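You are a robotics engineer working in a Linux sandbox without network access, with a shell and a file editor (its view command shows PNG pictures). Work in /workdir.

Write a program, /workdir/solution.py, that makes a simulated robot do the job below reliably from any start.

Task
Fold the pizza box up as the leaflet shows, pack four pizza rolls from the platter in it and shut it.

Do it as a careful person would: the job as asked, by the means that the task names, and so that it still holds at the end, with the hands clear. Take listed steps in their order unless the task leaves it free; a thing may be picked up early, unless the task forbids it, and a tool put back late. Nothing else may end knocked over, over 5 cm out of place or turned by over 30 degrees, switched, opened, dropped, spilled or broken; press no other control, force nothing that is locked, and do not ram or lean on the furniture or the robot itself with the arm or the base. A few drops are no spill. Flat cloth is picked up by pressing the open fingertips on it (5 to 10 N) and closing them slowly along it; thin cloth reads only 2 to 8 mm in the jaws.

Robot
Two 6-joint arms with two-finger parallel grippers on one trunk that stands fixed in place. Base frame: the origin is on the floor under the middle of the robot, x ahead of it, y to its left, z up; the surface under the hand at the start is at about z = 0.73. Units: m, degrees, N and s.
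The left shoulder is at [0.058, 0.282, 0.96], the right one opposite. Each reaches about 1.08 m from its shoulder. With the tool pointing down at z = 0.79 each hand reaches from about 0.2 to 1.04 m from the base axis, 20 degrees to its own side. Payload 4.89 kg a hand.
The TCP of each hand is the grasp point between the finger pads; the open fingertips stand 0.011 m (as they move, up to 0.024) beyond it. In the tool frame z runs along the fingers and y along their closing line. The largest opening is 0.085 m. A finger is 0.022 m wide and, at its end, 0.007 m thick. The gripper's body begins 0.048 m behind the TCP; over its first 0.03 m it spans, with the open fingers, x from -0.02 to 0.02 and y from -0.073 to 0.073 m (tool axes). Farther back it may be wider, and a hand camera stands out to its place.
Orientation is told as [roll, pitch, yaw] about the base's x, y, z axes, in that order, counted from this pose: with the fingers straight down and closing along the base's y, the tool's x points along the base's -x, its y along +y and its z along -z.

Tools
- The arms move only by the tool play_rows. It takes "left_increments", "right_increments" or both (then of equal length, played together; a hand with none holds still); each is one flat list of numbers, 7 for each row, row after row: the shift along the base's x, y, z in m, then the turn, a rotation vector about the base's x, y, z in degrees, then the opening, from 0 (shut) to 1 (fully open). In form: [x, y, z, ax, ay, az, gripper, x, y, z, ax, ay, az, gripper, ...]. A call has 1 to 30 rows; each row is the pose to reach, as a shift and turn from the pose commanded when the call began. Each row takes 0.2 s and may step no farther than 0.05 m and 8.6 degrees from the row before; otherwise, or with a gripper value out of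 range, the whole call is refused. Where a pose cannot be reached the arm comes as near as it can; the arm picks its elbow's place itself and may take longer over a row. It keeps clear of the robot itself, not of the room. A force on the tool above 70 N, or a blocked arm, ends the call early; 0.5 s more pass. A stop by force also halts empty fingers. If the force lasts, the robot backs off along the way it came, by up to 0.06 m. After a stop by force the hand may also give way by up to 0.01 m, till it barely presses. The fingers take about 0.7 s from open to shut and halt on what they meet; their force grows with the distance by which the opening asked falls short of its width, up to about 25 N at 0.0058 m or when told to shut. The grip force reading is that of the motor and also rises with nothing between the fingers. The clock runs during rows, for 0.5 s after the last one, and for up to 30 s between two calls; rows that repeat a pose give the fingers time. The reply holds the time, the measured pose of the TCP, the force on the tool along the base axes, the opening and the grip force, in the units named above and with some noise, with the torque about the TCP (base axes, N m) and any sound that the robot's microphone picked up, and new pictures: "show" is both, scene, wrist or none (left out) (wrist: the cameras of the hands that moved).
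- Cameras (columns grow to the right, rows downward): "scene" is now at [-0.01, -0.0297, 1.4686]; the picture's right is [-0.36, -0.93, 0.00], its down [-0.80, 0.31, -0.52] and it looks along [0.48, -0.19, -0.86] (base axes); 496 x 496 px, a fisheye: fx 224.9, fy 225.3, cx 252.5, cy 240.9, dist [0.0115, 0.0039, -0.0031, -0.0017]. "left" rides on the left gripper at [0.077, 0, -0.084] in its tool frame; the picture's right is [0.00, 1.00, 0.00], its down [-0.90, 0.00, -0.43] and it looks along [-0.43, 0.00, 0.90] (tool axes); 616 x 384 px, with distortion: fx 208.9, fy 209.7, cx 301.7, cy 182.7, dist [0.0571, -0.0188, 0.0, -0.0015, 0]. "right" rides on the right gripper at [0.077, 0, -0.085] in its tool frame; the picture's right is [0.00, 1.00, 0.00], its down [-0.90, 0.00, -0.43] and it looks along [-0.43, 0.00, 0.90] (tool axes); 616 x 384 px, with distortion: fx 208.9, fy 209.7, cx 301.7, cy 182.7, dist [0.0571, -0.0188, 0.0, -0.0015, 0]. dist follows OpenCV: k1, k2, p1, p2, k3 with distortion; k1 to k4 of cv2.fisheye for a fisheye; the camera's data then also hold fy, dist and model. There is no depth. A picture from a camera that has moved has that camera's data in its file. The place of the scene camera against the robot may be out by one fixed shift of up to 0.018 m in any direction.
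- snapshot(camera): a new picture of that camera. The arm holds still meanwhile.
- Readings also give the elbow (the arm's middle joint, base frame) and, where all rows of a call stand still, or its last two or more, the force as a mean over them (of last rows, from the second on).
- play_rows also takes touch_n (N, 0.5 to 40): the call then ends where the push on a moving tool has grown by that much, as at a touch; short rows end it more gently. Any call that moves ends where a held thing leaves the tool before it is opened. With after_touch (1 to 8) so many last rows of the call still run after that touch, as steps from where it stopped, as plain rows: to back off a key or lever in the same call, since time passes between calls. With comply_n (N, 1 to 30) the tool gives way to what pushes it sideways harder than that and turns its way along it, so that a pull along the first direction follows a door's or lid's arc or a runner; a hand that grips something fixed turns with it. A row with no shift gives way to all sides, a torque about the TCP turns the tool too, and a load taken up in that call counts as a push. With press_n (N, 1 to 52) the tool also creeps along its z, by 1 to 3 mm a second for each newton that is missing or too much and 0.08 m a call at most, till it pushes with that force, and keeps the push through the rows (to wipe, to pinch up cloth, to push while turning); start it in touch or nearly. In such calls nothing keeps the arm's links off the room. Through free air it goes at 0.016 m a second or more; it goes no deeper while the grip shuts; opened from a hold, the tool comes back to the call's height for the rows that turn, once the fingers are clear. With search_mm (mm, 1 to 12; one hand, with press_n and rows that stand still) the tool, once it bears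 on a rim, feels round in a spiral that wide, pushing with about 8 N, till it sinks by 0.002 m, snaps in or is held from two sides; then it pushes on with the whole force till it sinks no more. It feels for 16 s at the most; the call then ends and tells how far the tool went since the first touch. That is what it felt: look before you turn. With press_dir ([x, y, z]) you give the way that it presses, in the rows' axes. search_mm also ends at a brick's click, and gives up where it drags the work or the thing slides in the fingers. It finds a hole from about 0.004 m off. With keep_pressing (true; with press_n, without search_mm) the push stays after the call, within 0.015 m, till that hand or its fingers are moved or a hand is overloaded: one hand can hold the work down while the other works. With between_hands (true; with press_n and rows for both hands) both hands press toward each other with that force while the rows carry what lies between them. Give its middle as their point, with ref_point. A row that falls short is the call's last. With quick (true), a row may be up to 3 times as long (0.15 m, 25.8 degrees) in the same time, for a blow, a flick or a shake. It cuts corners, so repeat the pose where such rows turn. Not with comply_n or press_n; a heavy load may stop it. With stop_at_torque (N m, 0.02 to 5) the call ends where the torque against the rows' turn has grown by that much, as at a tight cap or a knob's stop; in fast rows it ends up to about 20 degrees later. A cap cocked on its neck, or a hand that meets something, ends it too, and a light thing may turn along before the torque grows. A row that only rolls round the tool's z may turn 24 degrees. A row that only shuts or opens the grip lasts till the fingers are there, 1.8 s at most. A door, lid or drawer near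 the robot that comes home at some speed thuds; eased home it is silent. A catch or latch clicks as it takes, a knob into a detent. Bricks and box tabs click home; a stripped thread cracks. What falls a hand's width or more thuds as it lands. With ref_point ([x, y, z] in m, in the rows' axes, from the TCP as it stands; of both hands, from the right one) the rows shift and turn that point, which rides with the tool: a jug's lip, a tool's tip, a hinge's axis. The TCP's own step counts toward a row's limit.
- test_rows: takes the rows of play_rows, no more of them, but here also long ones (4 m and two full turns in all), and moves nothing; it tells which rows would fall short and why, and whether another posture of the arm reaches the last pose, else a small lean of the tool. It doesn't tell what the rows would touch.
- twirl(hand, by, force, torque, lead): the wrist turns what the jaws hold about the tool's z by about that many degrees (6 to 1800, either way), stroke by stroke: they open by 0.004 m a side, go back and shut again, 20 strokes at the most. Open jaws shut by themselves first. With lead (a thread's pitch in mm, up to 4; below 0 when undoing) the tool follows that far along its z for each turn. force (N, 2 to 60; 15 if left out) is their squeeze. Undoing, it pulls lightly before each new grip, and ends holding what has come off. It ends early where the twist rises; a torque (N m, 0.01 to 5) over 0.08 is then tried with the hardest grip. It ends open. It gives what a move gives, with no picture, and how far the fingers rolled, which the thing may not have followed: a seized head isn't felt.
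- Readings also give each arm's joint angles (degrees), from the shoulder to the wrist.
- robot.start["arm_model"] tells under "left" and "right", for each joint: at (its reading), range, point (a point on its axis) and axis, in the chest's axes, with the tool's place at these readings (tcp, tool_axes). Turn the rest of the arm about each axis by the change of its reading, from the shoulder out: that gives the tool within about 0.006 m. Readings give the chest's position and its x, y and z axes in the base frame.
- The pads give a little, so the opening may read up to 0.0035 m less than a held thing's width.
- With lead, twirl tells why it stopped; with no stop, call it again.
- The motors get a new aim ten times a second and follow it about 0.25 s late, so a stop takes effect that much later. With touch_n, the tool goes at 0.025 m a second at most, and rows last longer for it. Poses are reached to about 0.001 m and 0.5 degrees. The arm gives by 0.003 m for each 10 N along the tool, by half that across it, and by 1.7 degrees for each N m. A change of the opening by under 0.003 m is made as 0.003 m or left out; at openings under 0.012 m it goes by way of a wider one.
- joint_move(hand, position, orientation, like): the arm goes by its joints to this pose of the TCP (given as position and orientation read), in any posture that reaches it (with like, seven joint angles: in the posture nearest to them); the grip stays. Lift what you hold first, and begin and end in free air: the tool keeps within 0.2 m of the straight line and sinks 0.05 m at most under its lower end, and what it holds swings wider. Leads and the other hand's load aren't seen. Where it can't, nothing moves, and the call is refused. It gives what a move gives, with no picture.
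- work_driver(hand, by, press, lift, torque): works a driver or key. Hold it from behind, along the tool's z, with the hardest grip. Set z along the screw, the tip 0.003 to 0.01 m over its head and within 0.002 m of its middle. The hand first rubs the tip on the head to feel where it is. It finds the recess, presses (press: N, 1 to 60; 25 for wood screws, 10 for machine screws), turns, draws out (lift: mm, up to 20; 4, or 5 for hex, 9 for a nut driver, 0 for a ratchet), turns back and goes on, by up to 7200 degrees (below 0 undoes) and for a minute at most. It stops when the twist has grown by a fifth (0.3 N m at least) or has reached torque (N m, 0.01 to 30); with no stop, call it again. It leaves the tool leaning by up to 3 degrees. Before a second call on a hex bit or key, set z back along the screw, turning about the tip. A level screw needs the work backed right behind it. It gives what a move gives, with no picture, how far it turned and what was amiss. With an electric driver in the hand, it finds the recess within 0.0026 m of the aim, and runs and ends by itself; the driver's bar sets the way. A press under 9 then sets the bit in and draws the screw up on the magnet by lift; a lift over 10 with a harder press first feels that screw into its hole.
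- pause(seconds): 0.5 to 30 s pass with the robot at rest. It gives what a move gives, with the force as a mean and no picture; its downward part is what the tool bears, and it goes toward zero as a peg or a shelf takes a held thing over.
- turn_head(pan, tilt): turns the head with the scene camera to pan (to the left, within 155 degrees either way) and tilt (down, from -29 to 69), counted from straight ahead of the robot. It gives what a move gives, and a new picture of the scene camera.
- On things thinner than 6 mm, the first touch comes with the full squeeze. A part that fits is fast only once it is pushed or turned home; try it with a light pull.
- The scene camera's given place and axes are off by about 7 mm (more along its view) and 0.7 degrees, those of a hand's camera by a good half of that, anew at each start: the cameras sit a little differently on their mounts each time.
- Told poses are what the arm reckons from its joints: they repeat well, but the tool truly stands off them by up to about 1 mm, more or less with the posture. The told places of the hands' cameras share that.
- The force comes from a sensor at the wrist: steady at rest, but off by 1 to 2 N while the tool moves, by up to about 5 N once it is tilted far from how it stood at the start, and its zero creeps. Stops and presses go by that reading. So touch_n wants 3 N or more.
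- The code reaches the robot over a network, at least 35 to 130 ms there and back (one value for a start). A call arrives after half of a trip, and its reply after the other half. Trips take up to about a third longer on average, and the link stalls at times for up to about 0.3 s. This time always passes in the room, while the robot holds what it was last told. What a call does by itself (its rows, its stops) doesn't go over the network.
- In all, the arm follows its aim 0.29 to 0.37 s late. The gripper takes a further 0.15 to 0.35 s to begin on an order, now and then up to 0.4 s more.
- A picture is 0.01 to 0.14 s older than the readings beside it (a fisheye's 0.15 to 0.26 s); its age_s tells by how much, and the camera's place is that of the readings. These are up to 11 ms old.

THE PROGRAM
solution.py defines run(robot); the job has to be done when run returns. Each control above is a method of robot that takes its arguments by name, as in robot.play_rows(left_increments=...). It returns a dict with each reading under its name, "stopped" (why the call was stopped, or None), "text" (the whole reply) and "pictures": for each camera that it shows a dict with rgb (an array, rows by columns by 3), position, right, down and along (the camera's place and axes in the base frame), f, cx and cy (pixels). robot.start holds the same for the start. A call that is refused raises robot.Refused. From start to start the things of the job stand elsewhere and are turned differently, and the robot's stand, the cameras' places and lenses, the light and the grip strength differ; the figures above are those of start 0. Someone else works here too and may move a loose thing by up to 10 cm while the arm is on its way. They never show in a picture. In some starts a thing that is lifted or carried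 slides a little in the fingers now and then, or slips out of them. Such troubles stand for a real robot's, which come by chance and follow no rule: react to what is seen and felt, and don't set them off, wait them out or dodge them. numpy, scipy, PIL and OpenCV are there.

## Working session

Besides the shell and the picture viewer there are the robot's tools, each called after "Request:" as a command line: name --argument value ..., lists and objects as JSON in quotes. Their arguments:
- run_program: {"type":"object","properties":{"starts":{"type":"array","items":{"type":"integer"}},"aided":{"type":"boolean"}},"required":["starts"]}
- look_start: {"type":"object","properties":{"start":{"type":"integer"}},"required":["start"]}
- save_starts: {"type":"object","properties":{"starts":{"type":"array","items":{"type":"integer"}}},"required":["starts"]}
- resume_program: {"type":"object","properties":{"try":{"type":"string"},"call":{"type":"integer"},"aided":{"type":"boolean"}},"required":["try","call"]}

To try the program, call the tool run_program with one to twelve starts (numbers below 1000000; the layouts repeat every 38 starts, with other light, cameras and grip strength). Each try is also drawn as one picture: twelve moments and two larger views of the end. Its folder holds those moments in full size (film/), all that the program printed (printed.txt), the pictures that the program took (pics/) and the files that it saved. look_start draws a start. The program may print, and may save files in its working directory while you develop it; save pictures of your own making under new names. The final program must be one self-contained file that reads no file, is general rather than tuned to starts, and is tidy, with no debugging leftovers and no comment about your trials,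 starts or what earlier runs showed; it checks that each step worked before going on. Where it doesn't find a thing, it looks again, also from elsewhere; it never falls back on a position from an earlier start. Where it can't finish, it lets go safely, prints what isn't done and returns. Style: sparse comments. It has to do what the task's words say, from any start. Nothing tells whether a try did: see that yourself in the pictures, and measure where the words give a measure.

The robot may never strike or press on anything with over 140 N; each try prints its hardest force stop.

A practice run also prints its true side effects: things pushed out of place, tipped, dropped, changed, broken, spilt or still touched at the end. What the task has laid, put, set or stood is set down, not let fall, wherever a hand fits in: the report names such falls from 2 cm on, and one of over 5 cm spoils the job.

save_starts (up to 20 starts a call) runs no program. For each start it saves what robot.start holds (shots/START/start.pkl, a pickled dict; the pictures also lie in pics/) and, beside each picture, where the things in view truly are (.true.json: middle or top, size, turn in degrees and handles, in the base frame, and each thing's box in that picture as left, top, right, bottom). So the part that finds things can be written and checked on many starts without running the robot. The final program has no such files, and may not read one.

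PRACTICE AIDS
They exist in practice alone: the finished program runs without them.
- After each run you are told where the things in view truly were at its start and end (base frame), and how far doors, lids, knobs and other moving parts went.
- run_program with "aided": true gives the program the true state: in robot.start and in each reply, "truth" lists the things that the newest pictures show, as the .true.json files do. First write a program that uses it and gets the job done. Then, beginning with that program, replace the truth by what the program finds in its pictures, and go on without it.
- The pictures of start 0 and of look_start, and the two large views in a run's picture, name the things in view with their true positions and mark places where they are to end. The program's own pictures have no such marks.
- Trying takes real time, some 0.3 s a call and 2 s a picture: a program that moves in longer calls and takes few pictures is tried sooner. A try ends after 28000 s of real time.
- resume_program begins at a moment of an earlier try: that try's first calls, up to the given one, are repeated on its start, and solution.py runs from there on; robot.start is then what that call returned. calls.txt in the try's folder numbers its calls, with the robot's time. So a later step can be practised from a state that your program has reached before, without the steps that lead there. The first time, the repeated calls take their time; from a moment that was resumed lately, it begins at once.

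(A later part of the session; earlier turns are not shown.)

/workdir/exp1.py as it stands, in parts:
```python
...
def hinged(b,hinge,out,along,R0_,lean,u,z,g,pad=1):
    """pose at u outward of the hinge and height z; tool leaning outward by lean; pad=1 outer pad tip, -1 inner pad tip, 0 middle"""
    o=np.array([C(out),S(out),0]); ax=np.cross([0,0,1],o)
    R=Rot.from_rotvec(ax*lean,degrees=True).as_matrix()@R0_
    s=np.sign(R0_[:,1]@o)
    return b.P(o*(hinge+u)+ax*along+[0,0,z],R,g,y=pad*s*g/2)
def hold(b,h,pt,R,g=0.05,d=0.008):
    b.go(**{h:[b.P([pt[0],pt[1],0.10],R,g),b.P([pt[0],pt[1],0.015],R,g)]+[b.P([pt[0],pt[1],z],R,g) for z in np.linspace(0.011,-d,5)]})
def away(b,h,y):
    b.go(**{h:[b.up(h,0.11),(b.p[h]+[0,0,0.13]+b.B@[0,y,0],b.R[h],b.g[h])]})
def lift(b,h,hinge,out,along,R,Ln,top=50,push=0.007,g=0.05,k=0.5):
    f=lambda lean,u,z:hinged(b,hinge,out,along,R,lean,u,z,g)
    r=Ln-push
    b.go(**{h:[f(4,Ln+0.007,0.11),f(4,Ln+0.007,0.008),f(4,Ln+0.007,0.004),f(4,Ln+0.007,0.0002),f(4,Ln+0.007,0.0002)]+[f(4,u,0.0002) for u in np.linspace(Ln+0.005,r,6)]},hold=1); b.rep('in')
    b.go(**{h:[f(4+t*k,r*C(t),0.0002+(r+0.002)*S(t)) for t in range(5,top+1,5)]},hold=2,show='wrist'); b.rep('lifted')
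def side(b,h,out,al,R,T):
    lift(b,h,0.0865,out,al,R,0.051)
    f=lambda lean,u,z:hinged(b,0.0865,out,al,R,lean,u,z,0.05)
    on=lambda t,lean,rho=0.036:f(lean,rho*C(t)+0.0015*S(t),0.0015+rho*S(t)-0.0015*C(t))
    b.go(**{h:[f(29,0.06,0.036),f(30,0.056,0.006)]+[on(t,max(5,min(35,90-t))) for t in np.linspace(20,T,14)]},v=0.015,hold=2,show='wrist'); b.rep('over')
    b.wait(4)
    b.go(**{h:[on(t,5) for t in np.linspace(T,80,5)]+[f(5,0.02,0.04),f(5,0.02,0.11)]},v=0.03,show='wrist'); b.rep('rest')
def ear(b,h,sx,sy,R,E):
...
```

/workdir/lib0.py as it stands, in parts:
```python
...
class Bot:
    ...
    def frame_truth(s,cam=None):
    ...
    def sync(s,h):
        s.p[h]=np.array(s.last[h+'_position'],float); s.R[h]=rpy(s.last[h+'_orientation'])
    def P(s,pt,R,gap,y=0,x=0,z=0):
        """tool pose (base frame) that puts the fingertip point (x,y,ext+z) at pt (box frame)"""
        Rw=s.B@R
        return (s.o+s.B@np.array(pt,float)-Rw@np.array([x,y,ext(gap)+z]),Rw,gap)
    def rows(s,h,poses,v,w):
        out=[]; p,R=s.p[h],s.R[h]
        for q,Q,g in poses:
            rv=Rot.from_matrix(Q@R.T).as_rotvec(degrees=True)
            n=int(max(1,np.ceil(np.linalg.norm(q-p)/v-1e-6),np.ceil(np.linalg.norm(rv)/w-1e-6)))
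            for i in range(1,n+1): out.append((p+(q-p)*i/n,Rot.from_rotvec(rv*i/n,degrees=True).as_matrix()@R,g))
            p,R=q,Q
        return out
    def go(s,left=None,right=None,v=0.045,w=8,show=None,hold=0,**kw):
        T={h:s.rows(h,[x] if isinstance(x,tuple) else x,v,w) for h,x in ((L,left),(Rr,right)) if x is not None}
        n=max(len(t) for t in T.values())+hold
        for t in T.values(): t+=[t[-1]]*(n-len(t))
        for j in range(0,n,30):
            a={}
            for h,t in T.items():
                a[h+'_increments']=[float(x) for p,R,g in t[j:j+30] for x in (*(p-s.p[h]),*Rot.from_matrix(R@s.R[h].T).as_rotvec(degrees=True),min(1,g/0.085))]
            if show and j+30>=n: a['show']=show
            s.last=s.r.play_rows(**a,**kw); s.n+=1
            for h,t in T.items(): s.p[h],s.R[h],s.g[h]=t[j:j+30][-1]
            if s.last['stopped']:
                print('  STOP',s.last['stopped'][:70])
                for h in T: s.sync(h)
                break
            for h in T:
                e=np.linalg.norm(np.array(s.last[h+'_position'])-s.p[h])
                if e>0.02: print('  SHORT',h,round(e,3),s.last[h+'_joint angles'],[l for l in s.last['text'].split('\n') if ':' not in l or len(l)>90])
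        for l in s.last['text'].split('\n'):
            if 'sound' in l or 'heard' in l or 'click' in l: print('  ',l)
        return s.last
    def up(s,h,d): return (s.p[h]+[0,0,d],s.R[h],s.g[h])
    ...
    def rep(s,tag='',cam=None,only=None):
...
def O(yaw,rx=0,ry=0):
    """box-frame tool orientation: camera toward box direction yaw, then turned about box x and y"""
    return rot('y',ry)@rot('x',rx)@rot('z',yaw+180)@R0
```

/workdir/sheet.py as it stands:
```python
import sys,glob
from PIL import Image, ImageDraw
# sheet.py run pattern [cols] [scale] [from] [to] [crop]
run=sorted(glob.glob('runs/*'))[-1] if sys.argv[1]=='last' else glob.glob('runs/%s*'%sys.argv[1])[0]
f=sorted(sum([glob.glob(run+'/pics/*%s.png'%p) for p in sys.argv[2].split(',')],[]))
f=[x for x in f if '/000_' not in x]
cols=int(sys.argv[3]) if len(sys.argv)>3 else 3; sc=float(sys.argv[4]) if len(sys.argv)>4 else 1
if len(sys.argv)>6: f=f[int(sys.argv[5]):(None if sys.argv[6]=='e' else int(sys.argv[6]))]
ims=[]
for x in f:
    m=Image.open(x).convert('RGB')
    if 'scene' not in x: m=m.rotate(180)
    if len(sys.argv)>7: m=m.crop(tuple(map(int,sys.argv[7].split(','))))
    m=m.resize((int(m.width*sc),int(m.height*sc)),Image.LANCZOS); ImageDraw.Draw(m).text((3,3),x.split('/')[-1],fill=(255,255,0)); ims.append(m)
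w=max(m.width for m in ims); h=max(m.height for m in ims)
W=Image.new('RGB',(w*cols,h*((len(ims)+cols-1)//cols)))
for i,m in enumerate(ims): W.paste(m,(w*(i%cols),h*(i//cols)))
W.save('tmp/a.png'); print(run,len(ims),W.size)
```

Request:
run_program --starts '[25]' --aided true

```text
start 25: the program ran to its end; ended at 105 s after 32 calls; force stops 0; side effects: pizza box is still touched; picture: runs/016_start25/film.png
truly, at the start (base frame, m): pizza box middle [0.645, -0.137, 0.731], turned 144.0 degrees; pizza roll middle [0.817, 0.108, 0.745], turned 124.0 degrees; pizza box inside top [0.644, -0.138, 0.733], turned 144.0 degrees; pizza roll middle [0.866, 0.176, 0.745], turned 54.0 degrees; pizza roll middle [0.941, 0.122, 0.745], turned -166.0 degrees; pizza roll middle [0.892, 0.054, 0.745], turned -96.0 degrees; pizza box back wall middle [0.576, -0.231, 0.731], turned to -0.0 degrees (shut 90.0, open 0.0); pizza box left back ear middle [0.667, -0.297, 0.731], turned to 0.0 degrees (shut 90.0, open 0.0); pizza box lid middle [0.51, -0.322, 0.731], turned to 0.0 degrees (shut 90.0, open 0.0); pizza box left lid wing middle [0.59, -0.385, 0.731], turned to 0.0 degrees (shut 90.0, open 0.0); pizza box left side middle [0.736, -0.203, 0.731], turned to 0.0 degrees (shut 90.0, open 0.0); pizza box right back ear middle [0.486, -0.165, 0.731], turned to 0.0 degrees (shut 90.0, open 0.0); pizza box right lid wing middle [0.426, -0.264, 0.731], turned to 0.0 degrees (shut 90.0, open 0.0); pizza box right side middle [0.555, -0.07, 0.731], turned to 0.0 degrees (shut 90.0, open 0.0); pizza box lid flap middle [0.446, -0.408, 0.731], turned to 0.0 degrees (shut 90.0, open 0.0); pizza box leaflet middle [0.91, -0.307, 0.863], turned -118.0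 degrees
truly, at the end (base frame, m): pizza box middle [0.646, -0.137, 0.731], turned 143.0 degrees; pizza roll middle [0.817, 0.108, 0.745], turned 124.0 degrees; pizza box inside top [0.645, -0.138, 0.733], turned 143.0 degrees; pizza roll middle [0.866, 0.176, 0.745], turned 54.0 degrees; pizza roll middle [0.941, 0.122, 0.745], turned -166.0 degrees; pizza roll middle [0.892, 0.054, 0.745], turned -96.0 degrees; pizza box left back ear middle [0.643, -0.247, 0.762], turned to 87.7 degrees (shut 90.0, open 0.0); pizza box back wall middle [0.576, -0.231, 0.731], turned to 0.0 degrees (shut 90.0, open 0.0); pizza box right back ear middle [0.542, -0.171, 0.762], turned to 86.9 degrees (shut 90.0, open 0.0); pizza box left side middle [0.719, -0.192, 0.757], turned to 78.8 degrees (shut 90.0, open 0.0); pizza box right side middle [0.573, -0.082, 0.757], turned to 79.1 degrees (shut 90.0, open 0.0); pizza box front wall middle [0.717, -0.043, 0.732], turned to 0.0 degrees (shut 90.0, open 0.0); pizza box left front ear middle [0.79, -0.098, 0.756], turned to -0.7 degrees (shut 90.0, open 0.0); pizza box right front ear middle [0.644, 0.012, 0.757], turned to -0.5 degrees (shut 90.0, open 0.0); pizza box wall top middle [0.734, -0.02, 0.732], turned to -0.0 degrees (shut 90.0, open 0.0); pizza box lid middle [0.508, -0.32, 0.731], turned to -0.0 degrees (shut 90.0, open 0.0)
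truly, parts that move: pizza box back wall turns from 90 (shut) to 0 (open) degrees: -0 at the start, -0 to -0 on the way, 0 at the end; pizza box left back ear turns from 90 (shut) to 0 (open) degrees: 0 at the start, -8.6 to 151.5 on the way, 87.7 at the end; pizza box lid turns from 90 (shut) to 0 (open) degrees: 0 at the start, 0 to 0 on the way, -0 at the end; pizza box left lid wing turns from 90 (shut) to 0 (open) degrees: 0 at the start, 0 to 0 on the way, 0 at the end; pizza box left side turns from 90 (shut) to 0 (open) degrees: 0 at the start, 0 to 138.7 on the way, 78.8 at the end; pizza box right back ear turns from 90 (shut) to 0 (open) degrees: 0 at the start, -10.5 to 149.3 on the way, 86.9 at the end; pizza box right lid wing turns from 90 (shut) to 0 (open) degrees: 0 at the start, 0 to 0 on the way, 0 at the end; pizza box right side turns from 90 (shut) to 0 (open) degrees: 0 at the start, 0 to 139.7 on the way, 79.1 at the end
2.8 box(-0 -0 1 yaw0 tilt0) LBE=152 LS=89 RS=81
#17 rest t64 L(2.4 -36.3 6.6) F(4.9 1.3 30.5) g52.4 R(-78.6 110.6 109.8) F(0.4 -0.1 0.5) g70.0 box(-0 -0 1 yaw0 tilt0) LBE=88 RS=81 LS=79
#18 ear130 t69 L(2.4 -36.2 6.6) F(4.9 1.5 30.5) g52.4 R(90.6 75.1 21.5) F(-0.5 0.6 0.9) g70.4 box(-0 -0 1 yaw0 tilt0) RBE=128 RS=84 LS=79 LBE=88
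#19 squeezed t71 L(2.3 -36.2 6.6) F(4.8 1.6 30.7) g52.4 R(76.5 62.5 21.5) F(0.6 0.5 0.2) g25.2 box(-0 -0 1 yaw0 tilt0) RBE=149 RS=88 LS=79 LBE=88
#21 rest t77 L(2.2 -36.3 6.6) F(4.3 1.1 30.2) g52.4 R(78.3 110.9 109.5) F(0.1 -0.3 0.0) g70.4 box(-0 -0 1 yaw0 tilt0) RBE=87 RS=79 LS=79 LBE=88
  STOP stopped in row 3 (left hand): the held thing left the tool; the comman
  SHORT left 0.093 [25.3, 79.2, 0.0, 2.9, 80.5, 81.4, -101.6] ['left hand out of reach, approached as far as the arm can: row 4 (row 4: joint 3 at its end (1 is at the shoulder); short by 0.046 m and 4.0 degrees)']
#24 ear130 t83 L(-110.9 -105.5 107.0) F(-0.2 -0.3 -0.1) g70.0 R(-1.6 34.1 6.5) F(4.0 2.6 35.5) g53.2 box(-0 -0 1 yaw-0 tilt0) LBE=88 RBE=87 LS=79 RS=79
  SHORT left 0.093 [25.8, 69.4, 0.0, 21.6, 89.5, 81.5, -101.1] []
#25 squeezed t85 L(-95.5 -93.5 107.5) F(-0.1 0.0 -0.5) g27.6 R(-1.6 34.0 6.5) F(3.0 2.4 36.4) g53.2 box(-0 -0 1 yaw-0 tilt0) LBE=88 RBE=87 LS=79 RS=79
  SHORT left 0.073 [22.8, 75.2, 0.0, 1.3, 75.0, 81.5, -104.0] ['left hand out of reach, approached as far as the arm can: row 7 (row 7: joint 3 at its end (1 is at the shoulder); short by 0.023 m and 0.0 degrees)']
#27 rest t90 L(-96.6 -142.1 172.8) F(-0.1 0.5 -0.2) g70.4 R(-1.6 34.0 6.5) F(2.8 2.8 35.7) g53.2 box(-0 -0 1 yaw-0 tilt0) LBE=88 RBE=87 LS=79 RS=79
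  SHORT left 0.073 [22.4, 41.8, 0.0, 79.6, 119.7, 81.6, -104.5] []
#28 ear130 t95 L(72.7 -105.5 85.2) F(0.3 0.5 0.0) g70.4 R(-1.6 34.0 6.5) F(3.5 2.0 36.2) g53.2 box(-0 -0 1 yaw-0 tilt0) LBE=88 RBE=87 LS=79 RS=79
  SHORT left 0.072 [23.5, 43.1, 0.0, 76.1, 117.8, 81.5, -103.3] []
#29 squeezed t97 L(57.4 -93.5 84.7) F(0.1 -0.2 -0.1) g28.0 R(-1.6 34.0 6.5) F(3.6 2.0 36.3) g53.2 box(-0 -0 1 yaw-0 tilt0) LBE=88 RBE=87 LS=79 RS=79
  SHORT left 0.073 [19.8, 38.4, 0.0, 71.4, 108.0, 81.7, -106.9] []
#31 rest t103 L(60.8 -141.8 173.1) F(-0.3 0.2 -0.1) g70.4 R(-1.6 33.8 6.5) F(2.6 2.0 35.8) g53.2 box(-0 -0 1 yaw-0 tilt0) LBE=88 RBE=87 LS=79 RS=79
  SHORT left 0.072 [23.8, 49.4, 0.0, 49.7, 98.9, 86.4, -103.0] []
#32  t105 L(-17.7 -130.7 192.7) F(0.0 0.3 -0.3) g85.2 R(-1.6 33.8 6.5) F(2.7 2.1 35.8) g53.2 box(-0 -0 1 yaw-0 tilt0) LBE=88 RBE=87 LS=79 RS=79
```

```bash
cd /workdir; head -c 2500 $(ls -d runs/* | tail -1)/printed.txt; python3 sheet.py last left,right 4 0.75
```

```text
#2 in t11 L(109.9 -30.0 2.1) F(12.1 -1.9 3.1) g52.0 R(-16.4 49.6 6.3) F(1.8 1.9 32.7) g52.8
#3 lifted t14 L(97.1 -30.9 48.9) F(9.5 -2.1 4.3) g51.6 R(-17.1 49.6 6.3) F(0.5 2.5 32.4) g52.8 box(-2 -1 1 yaw-1 tilt0) RS=44
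#4 over t20 L(31.5 -29.7 27.8) F(4.0 -0.0 10.5) g51.2 R(-17.1 49.4 6.3) F(1.1 1.6 32.3) g52.4 box(-2 -0 1 yaw-1 tilt0) RS=139 RFE=-8 RBE=-8
#6 rest t28 L(82.1 -29.7 111.9) F(0.2 0.2 -0.1) g50.4 R(-17.1 49.4 6.6) F(0.8 2.0 33.0) g52.8 box(-2 -0 1 yaw-1 tilt0) RS=81
  STOP stopped in row 3 (right hand): the held thing left the tool; the comma
#9 in t36 L(4.0 -35.6 6.7) F(4.9 0.9 29.9) g52.8 R(-109.1 45.6 3.7) F(-11.4 0.8 1.0) g51.6
#10 lifted t39 L(4.1 -35.5 6.7) F(5.4 1.0 29.8) g52.8 R(-96.2 45.4 50.5) F(-7.4 1.2 2.3) g51.2 box(2 1 1 yaw-0 tilt0) LS=46 RS=81
#11 over t45 L(4.0 -35.7 6.6) F(4.2 1.2 29.0) g52.4 R(-32.9 44.5 28.2) F(-2.7 2.8 10.0) g50.8 box(2 1 1 yaw-0 tilt0) LS=138 LBE=-6 RS=81 LFE=-6
#13 rest t53 L(3.9 -35.7 6.7) F(4.7 1.0 30.2) g52.8 R(-81.4 44.5 112.1) F(0.4 -0.4 0.2) g50.0 box(1 0 1 yaw-0 tilt0) RS=81 LS=80
#14 ear130 t57 L(2.6 -36.1 6.6) F(5.8 2.0 30.8) g52.4 R(-90.9 74.3 22.4) F(0.5 0.2 0.9) g70.0 box(-0 -0 1 yaw0 tilt0) LBE=129 LS=84 RS=81
#15 squeezed t59 L(2.5 -36.2 6.6) F(5.5 1.8 30.8) g52.4 R(-77.3 62.7 21.5) F(-0.1 -0.4 0.8) g22.8 box(-0 -0 1 yaw0 tilt0) LBE=152 LS=89 RS=81
#17 rest t64 L(2.4 -36.3 6.6) F(4.9 1.3 30.5) g52.4 R(-78.6 110.6 109.8) F(0.4 -0.1 0.5) g70.0 box(-0 -0 1 yaw0 tilt0) LBE=88 RS=81 LS=79
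#18 ear130 t69 L(2.4 -36.2 6.6) F(4.9 1.5 30.5) g52.4 R(90.6 75.1 21.5) F(-0.5 0.6 0.9) g70.4 box(-0 -0 1 yaw0 tilt0) RBE=128 RS=84 LS=79 LBE=88
#19 squeezed t71 L(2.3 -36.2 6.6) F(4.8 1.6 30.7) g52.4 R(76.5 62.5 21.5) F(0.6 0.5 0.2) g25.2 box(-0 -0 1 yaw0 tilt0) RBE=149 RS=88 LS=79 LBE=88
#21 rest t77 L(2.2 -36.3 6.6) F(4.3 1.1 30.2) g52.4 R(78.3 110.9 109.5) F(0.1 -0.3 0.0) g70.4 box(-0 -0 1 yaw0 tilt0) RBE=87 RS=79 LS=79 LBE=88
  STOP stopped in row 3 (left hand): the held thing left the tool; the comman
  SHORT left 0.093 [25.3, 79.2, 0.0, 2.9, 80.5, 81.4, -101.6] ['left hand out of reach, approached as far as the arm can: row 4 (row 4: joint 3 at its end (1 is at the shoulder); short by 0.046 m and 4.0 degrees)']
#24 ear130 t83 L(-110.9 -105.5 107.0) F(-0.2 -0.3 -0.1) g70.0 R(-1.6 34.1 6.5) F(4.0 2.6 35.5) g53.2 box(-0 -0 1 yaw-0 tilt0) LBE=88 RBE=87 LS=79 RS=79
  SHORT left 0.093 [25.8, 69.4, 0.0, 21.6, 89.5, 81.5, -101.1] []
#25 squeezed t85 L(-95.5 -93.5 107.5) F(-0.1 0.0 -0.5) g27.6 R(-1.6 34.0 6.5) F(3runs/016_start25 19 (1848, 1440)
```

View /workdir/tmp/a.png

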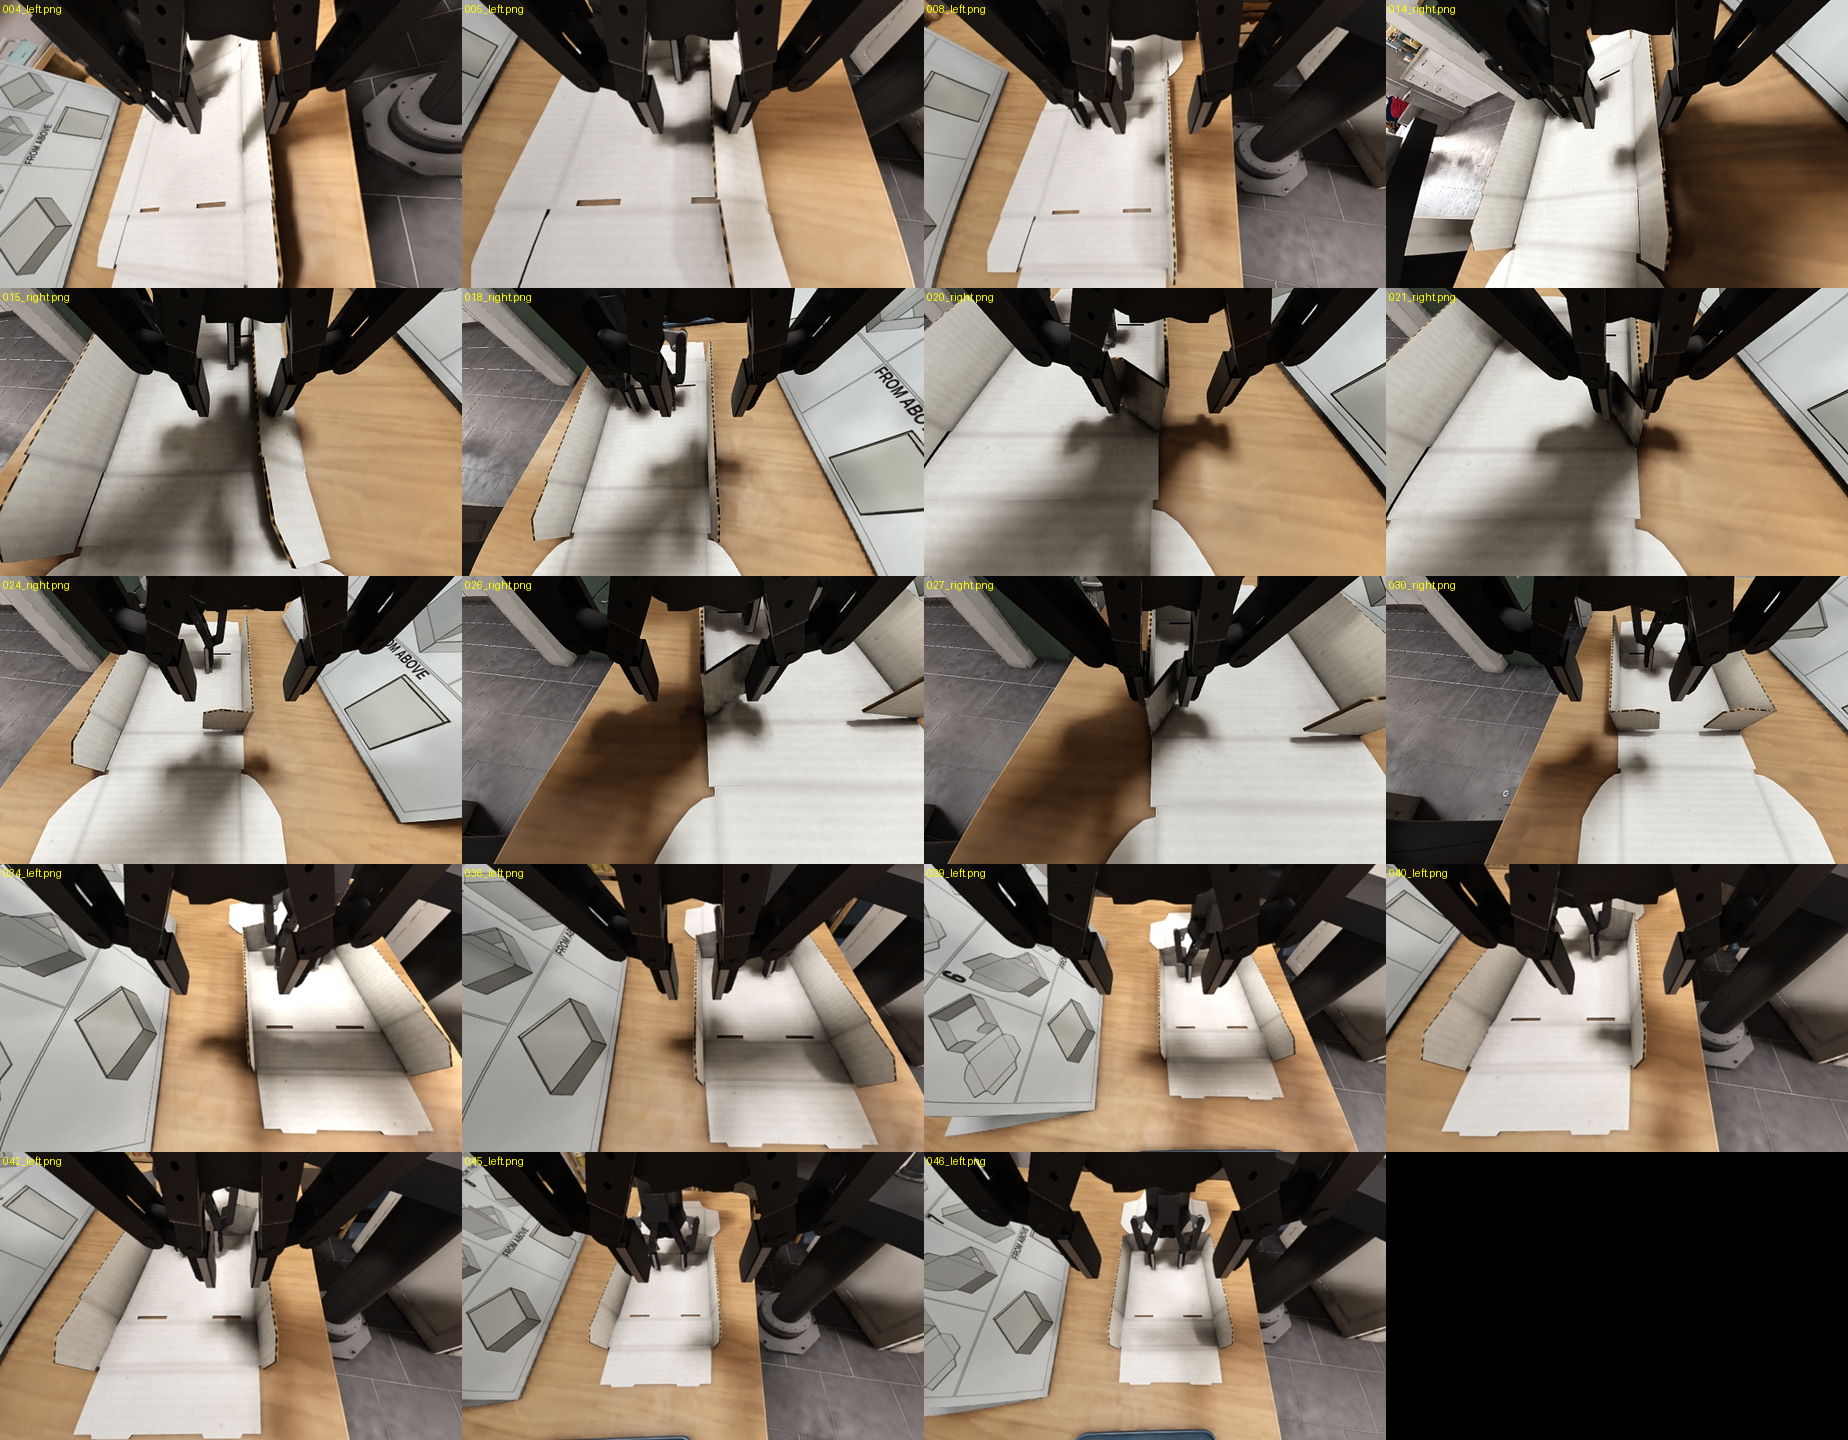

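```bash
cd /workdir
python3 - <<'EOF'
s=open('lib0.py').read()
a=s.index("        for j in range(0,n,30):"); e=s.index("        for l in s.last['text']")
s=s[:a]+'''        j=0
        while j<n:
            a={}
            for h,t in T.items():
                a[h+'_increments']=[float(x) for p,R,g in t[j:j+30] for x in (*(p-s.p[h]),*Rot.from_matrix(R@s.R[h].T).as_rotvec(degrees=True),min(1,g/0.085))]
            if show and j+30>=n: a['show']=show
            s.last=s.r.play_rows(**a,**kw); s.n+=1
            for h,t in T.items(): s.p[h],s.R[h],s.g[h]=t[j:j+30][-1]
            st=s.last['stopped']
            for l in s.last['text'].split('\\n'):
                if 'out of reach' in l or 'short by' in l:
                    print('  ',l[:200]); s.sync(l.split()[0] if l.split()[0] in T else list(T)[0])
            if st:
                for h in T: s.sync(h)
                if 'held thing' in st:
                    k=j+int(st.split('row ')[1].split()[0])
                    if k<n:
                        T={h:s.rows(h,t[k:],v,w) for h,t in T.items()}; n=max(len(t) for t in T.values()); j=0
                        for t in T.values(): t+=[t[-1]]*(n-len(t))
                        continue
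                print('  STOP',st[:90]); break
            j+=30
'''+s[e:]
open('lib0.py','w').write(s)
EOF
cat >> exp1.py <<'EOF'
def front_up(b,h,R):
    lift(b,h,0.0915,-90,0,R,0.108,top=40,push=0.005)
    f=lambda lean,u,z:hinged(b,0.0915,-90,0,R,lean,u,z,0.05)
    b.go(**{h:[f(24,0.12,0.06),f(24,0.12,0.02)]},v=0.02,hold=1,show='wrist'); b.rep('released')
EOF
cat lib0.py exp1.py > solution.py; cat >> solution.py <<'EOF'
def run(robot):
    b=Bot(robot); b.frame_truth('scene')
    b.go(right=b.P([0.05,0.2,0.14],O(90),0.07))
    b.go(left=b.up(L,0.009),hold=2); b.rep('eased')
    b.go(left=(b.p[L]+b.B@[0.05,0,0],b.R[L],0.05),v=0.008,hold=1,show='wrist'); b.rep('dragged')
    away(b,L,-0.1); b.frame_truth('left')
    hold(b,Rr,[0,0.035],O(90,rx=-20))
    ear(b,L,-1,-1,O(-90,rx=5),150)
    ear(b,L,1,-1,O(-90,rx=5),150)
    b.frame_truth()
    b.go(left=b.P([0,-0.16,0.12],O(0),0.05))
    front_up(b,L,O(0))
EOF
```

```text
(no output)
```

Request:
resume_program --try "016_start25" --call 21 --aided true

```text
start 25: the program ran to its end; ended at 126 s after 20 calls; force stops 0; side effects: pizza box is still touched; picture: runs/017_start25/film.png
truly, at the start (base frame, m): pizza box middle [0.645, -0.137, 0.731], turned 144.0 degrees; pizza roll middle [0.817, 0.108, 0.745], turned 124.0 degrees; pizza box inside top [0.644, -0.138, 0.733], turned 144.0 degrees; pizza roll middle [0.866, 0.176, 0.745], turned 54.0 degrees; pizza roll middle [0.941, 0.122, 0.745], turned -166.0 degrees; pizza roll middle [0.892, 0.054, 0.745], turned -96.0 degrees; pizza box back wall middle [0.576, -0.231, 0.731], turned to -0.0 degrees (shut 90.0, open 0.0); pizza box left back ear middle [0.667, -0.297, 0.731], turned to 0.0 degrees (shut 90.0, open 0.0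); pizza box lid middle [0.51, -0.322, 0.731], turned to 0.0 degrees (shut 90.0, open 0.0); pizza box left lid wing middle [0.59, -0.385, 0.731], turned to 0.0 degrees (shut 90.0, open 0.0); pizza box left side middle [0.736, -0.203, 0.731], turned to 0.0 degrees (shut 90.0, open 0.0); pizza box right back ear middle [0.486, -0.165, 0.731], turned to 0.0 degrees (shut 90.0, open 0.0); pizza box right lid wing middle [0.426, -0.264, 0.731], turned to 0.0 degrees (shut 90.0, open 0.0); pizza box right side middle [0.555, -0.07, 0.731], turned to 0.0 degrees (shut 90.0, open 0.0); pizza box lid flap middle [0.446, -0.408, 0.731], turned to 0.0 degrees (shut 90.0, open 0.0); pizza box leaflet middle [0.91, -0.307, 0.863], turned -118.0 degrees
truly, at the end (base frame, m): pizza box middle [0.617, -0.116, 0.731], turned 145.0 degrees; pizza roll middle [0.817, 0.108, 0.745], turned 124.0 degrees; pizza box inside top [0.617, -0.117, 0.733], turned 145.0 degrees; pizza roll middle [0.866, 0.176, 0.745], turned 54.0 degrees; pizza roll middle [0.892, 0.054, 0.745], turned -96.0 degrees; pizza box inner wall middle [0.717, 0.028, 0.732], turned to -0.4 degrees (shut 90.0, open 0.0); pizza box wall top middle [0.701, 0.005, 0.732], turned to -0.3 degrees (shut 90.0, open 0.0); pizza box back wall middle [0.551, -0.212, 0.732], turned to 0.0 degrees (shut 90.0, open 0.0); pizza box left back ear middle [0.619, -0.225, 0.762], turned to 87.5 degrees (shut 90.0, open 0.0); pizza box right back ear middle [0.514, -0.153, 0.762], turned to 86.8 degrees (shut 90.0, open 0.0); pizza box front wall middle [0.684, -0.019, 0.732], turned to 0.4 degrees (shut 90.0, open 0.0); pizza box left side middle [0.693, -0.168, 0.757], turned to 78.2 degrees (shut 90.0, open 0.0); pizza box right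 side middle [0.542, -0.064, 0.757], turned to 79.2 degrees (shut 90.0, open 0.0); pizza box right front ear middle [0.617, -0.006, 0.762], turned to 86.5 degrees (shut 90.0, open 0.0); pizza box left front ear middle [0.721, -0.077, 0.762], turned to 86.3 degrees (shut 90.0, open 0.0); platter middle [0.879, 0.115, 0.735], turned -126.0 degrees
truly, parts that move: pizza box back wall turns from 90 (shut) to 0 (open) degrees: -0 at the start, -0 to -0 on the way, 0 at the end; pizza box left back ear turns from 90 (shut) to 0 (open) degrees: 0 at the start, -8.6 to 151.5 on the way, 87.5 at the end; pizza box lid turns from 90 (shut) to 0 (open) degrees: 0 at the start, 0 to 0 on the way, -0 at the end; pizza box left lid wing turns from 90 (shut) to 0 (open) degrees: 0 at the start, 0 to 0 on the way, 0 at the end; pizza box left side turns from 90 (shut) to 0 (open) degrees: 0 at the start, 0 to 138.7 on the way, 78.2 at the end; pizza box right back ear turns from 90 (shut) to 0 (open) degrees: 0 at the start, -10.5 to 149.3 on the way, 86.8 at the end; pizza box right lid wing turns from 90 (shut) to 0 (open) degrees: 0 at the start, 0 to 0 on the way, 0 at the end; pizza box right side turns from 90 (shut) to 0 (open) degrees: 0 at the start, 0 to 139.7 on the way, 79.2 at the end
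#1 look t77 L(666.2 -106.7 736.5) F(-4.1 1.7 30.2) g52.4 R(516.4 -178.1 839.4) F(0.1 0.3 0.0) g70.4 box(646 -137 731 yaw143 tilt0) RBE=87 RS=79 LS=79 LBE=88
#3 eased t80 L(2.7 -36.2 6.8) F(2.9 0.4 13.5) g50.8 R(50.2 199.3 140.4) F(-0.2 -0.6 0.3) g70.0
#4 dragged t82 L(50.9 -36.3 6.5) F(-4.1 0.1 10.5) g51.2 R(50.1 199.4 140.3) F(0.2 -0.3 0.2) g70.0 box(35 0 1 yaw2 tilt0) RS=79 LS=79 RBE=87 LBE=88
#7 look t86 L(53.1 -135.4 145.4) F(-0.4 -0.0 -0.3) g50.0 R(49.9 199.2 140.1) F(0.0 -0.5 0.3) g70.0 box(36 1 2 yaw2 tilt0) RBE=87 LBE=88
#9 ear130 t94 L(-90.1 -74.8 23.0) F(0.3 -0.1 0.5) g70.0 R(-1.0 34.4 6.3) F(3.0 2.9 35.2) g53.2 box(-0 0 1 yaw-0 tilt0) LFE=126 LBE=88 LS=82 RBE=87 RS=79
#10 squeezed t96 L(-76.2 -63.8 22.5) F(-1.3 -1.4 0.2) g25.2 R(-1.0 34.4 6.3) F(2.8 2.3 34.7) g53.2 box(-0 0 1 yaw-0 tilt0) LFE=148 LS=90 LBE=88 RBE=87 RS=79
#12 rest t102 L(-78.0 -111.8 111.0) F(0.1 0.3 -0.7) g70.8 R(-1.0 34.3 6.3) F(2.3 2.4 34.5) g53.2 box(-0 0 1 yaw-0 tilt0) LBE=88 RBE=87 LFE=86 LS=78 RS=79
#13 ear130 t106 L(91.3 -74.9 23.1) F(-0.9 -0.3 0.4) g70.8 R(-1.0 34.3 6.3) F(2.7 2.4 34.6) g53.2 box(-0 0 1 yaw-0 tilt0) RFE=130 RS=85 RBE=87 LBE=88 LS=78 LFE=86
#14 squeezed t108 L(77.4 -63.4 22.1) F(0.6 -0.5 -0.8) g25.6 R(-1.1 34.2 6.3) F(2.4 2.5 34.4) g53.2 box(-0 0 1 yaw-0 tilt0) RFE=150 RS=86 RBE=87 LBE=88 LS=78 LFE=86
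#16 rest t114 L(79.1 -110.9 110.6) F(-0.1 0.2 -0.5) g70.4 R(-1.1 34.1 6.3) F(2.2 2.1 34.2) g53.2 box(-0 0 1 yaw-0 tilt0) LBE=88 RBE=87 RFE=86 LS=78 RS=79 LFE=86
#18 in t121 L(0.6 -172.3 2.9) F(1.7 -7.2 -0.6) g51.2 R(-1.2 34.2 6.3) F(2.3 2.8 34.4) g53.2
#19 lifted t124 L(0.2 -147.5 78.5) F(-0.6 0.3 -0.6) g50.4 R(-1.2 34.2 6.3) F(2.6 2.8 34.3) g53.2 box(-0 0 1 yaw-0 tilt0) LBE=88 RBE=87 LS=78 RS=79 RFE=86 LFE=86
#20 released t126 L(0.7 -189.0 31.0) F(-0.1 -0.2 0.2) g50.4 R(-1.2 34.2 6.3) F(2.5 2.6 34.6) g53.2 box(-0 0 1 yaw-0 tilt0) LBE=88 RBE=87 LS=78 RS=79 RFE=86 LFE=86
```

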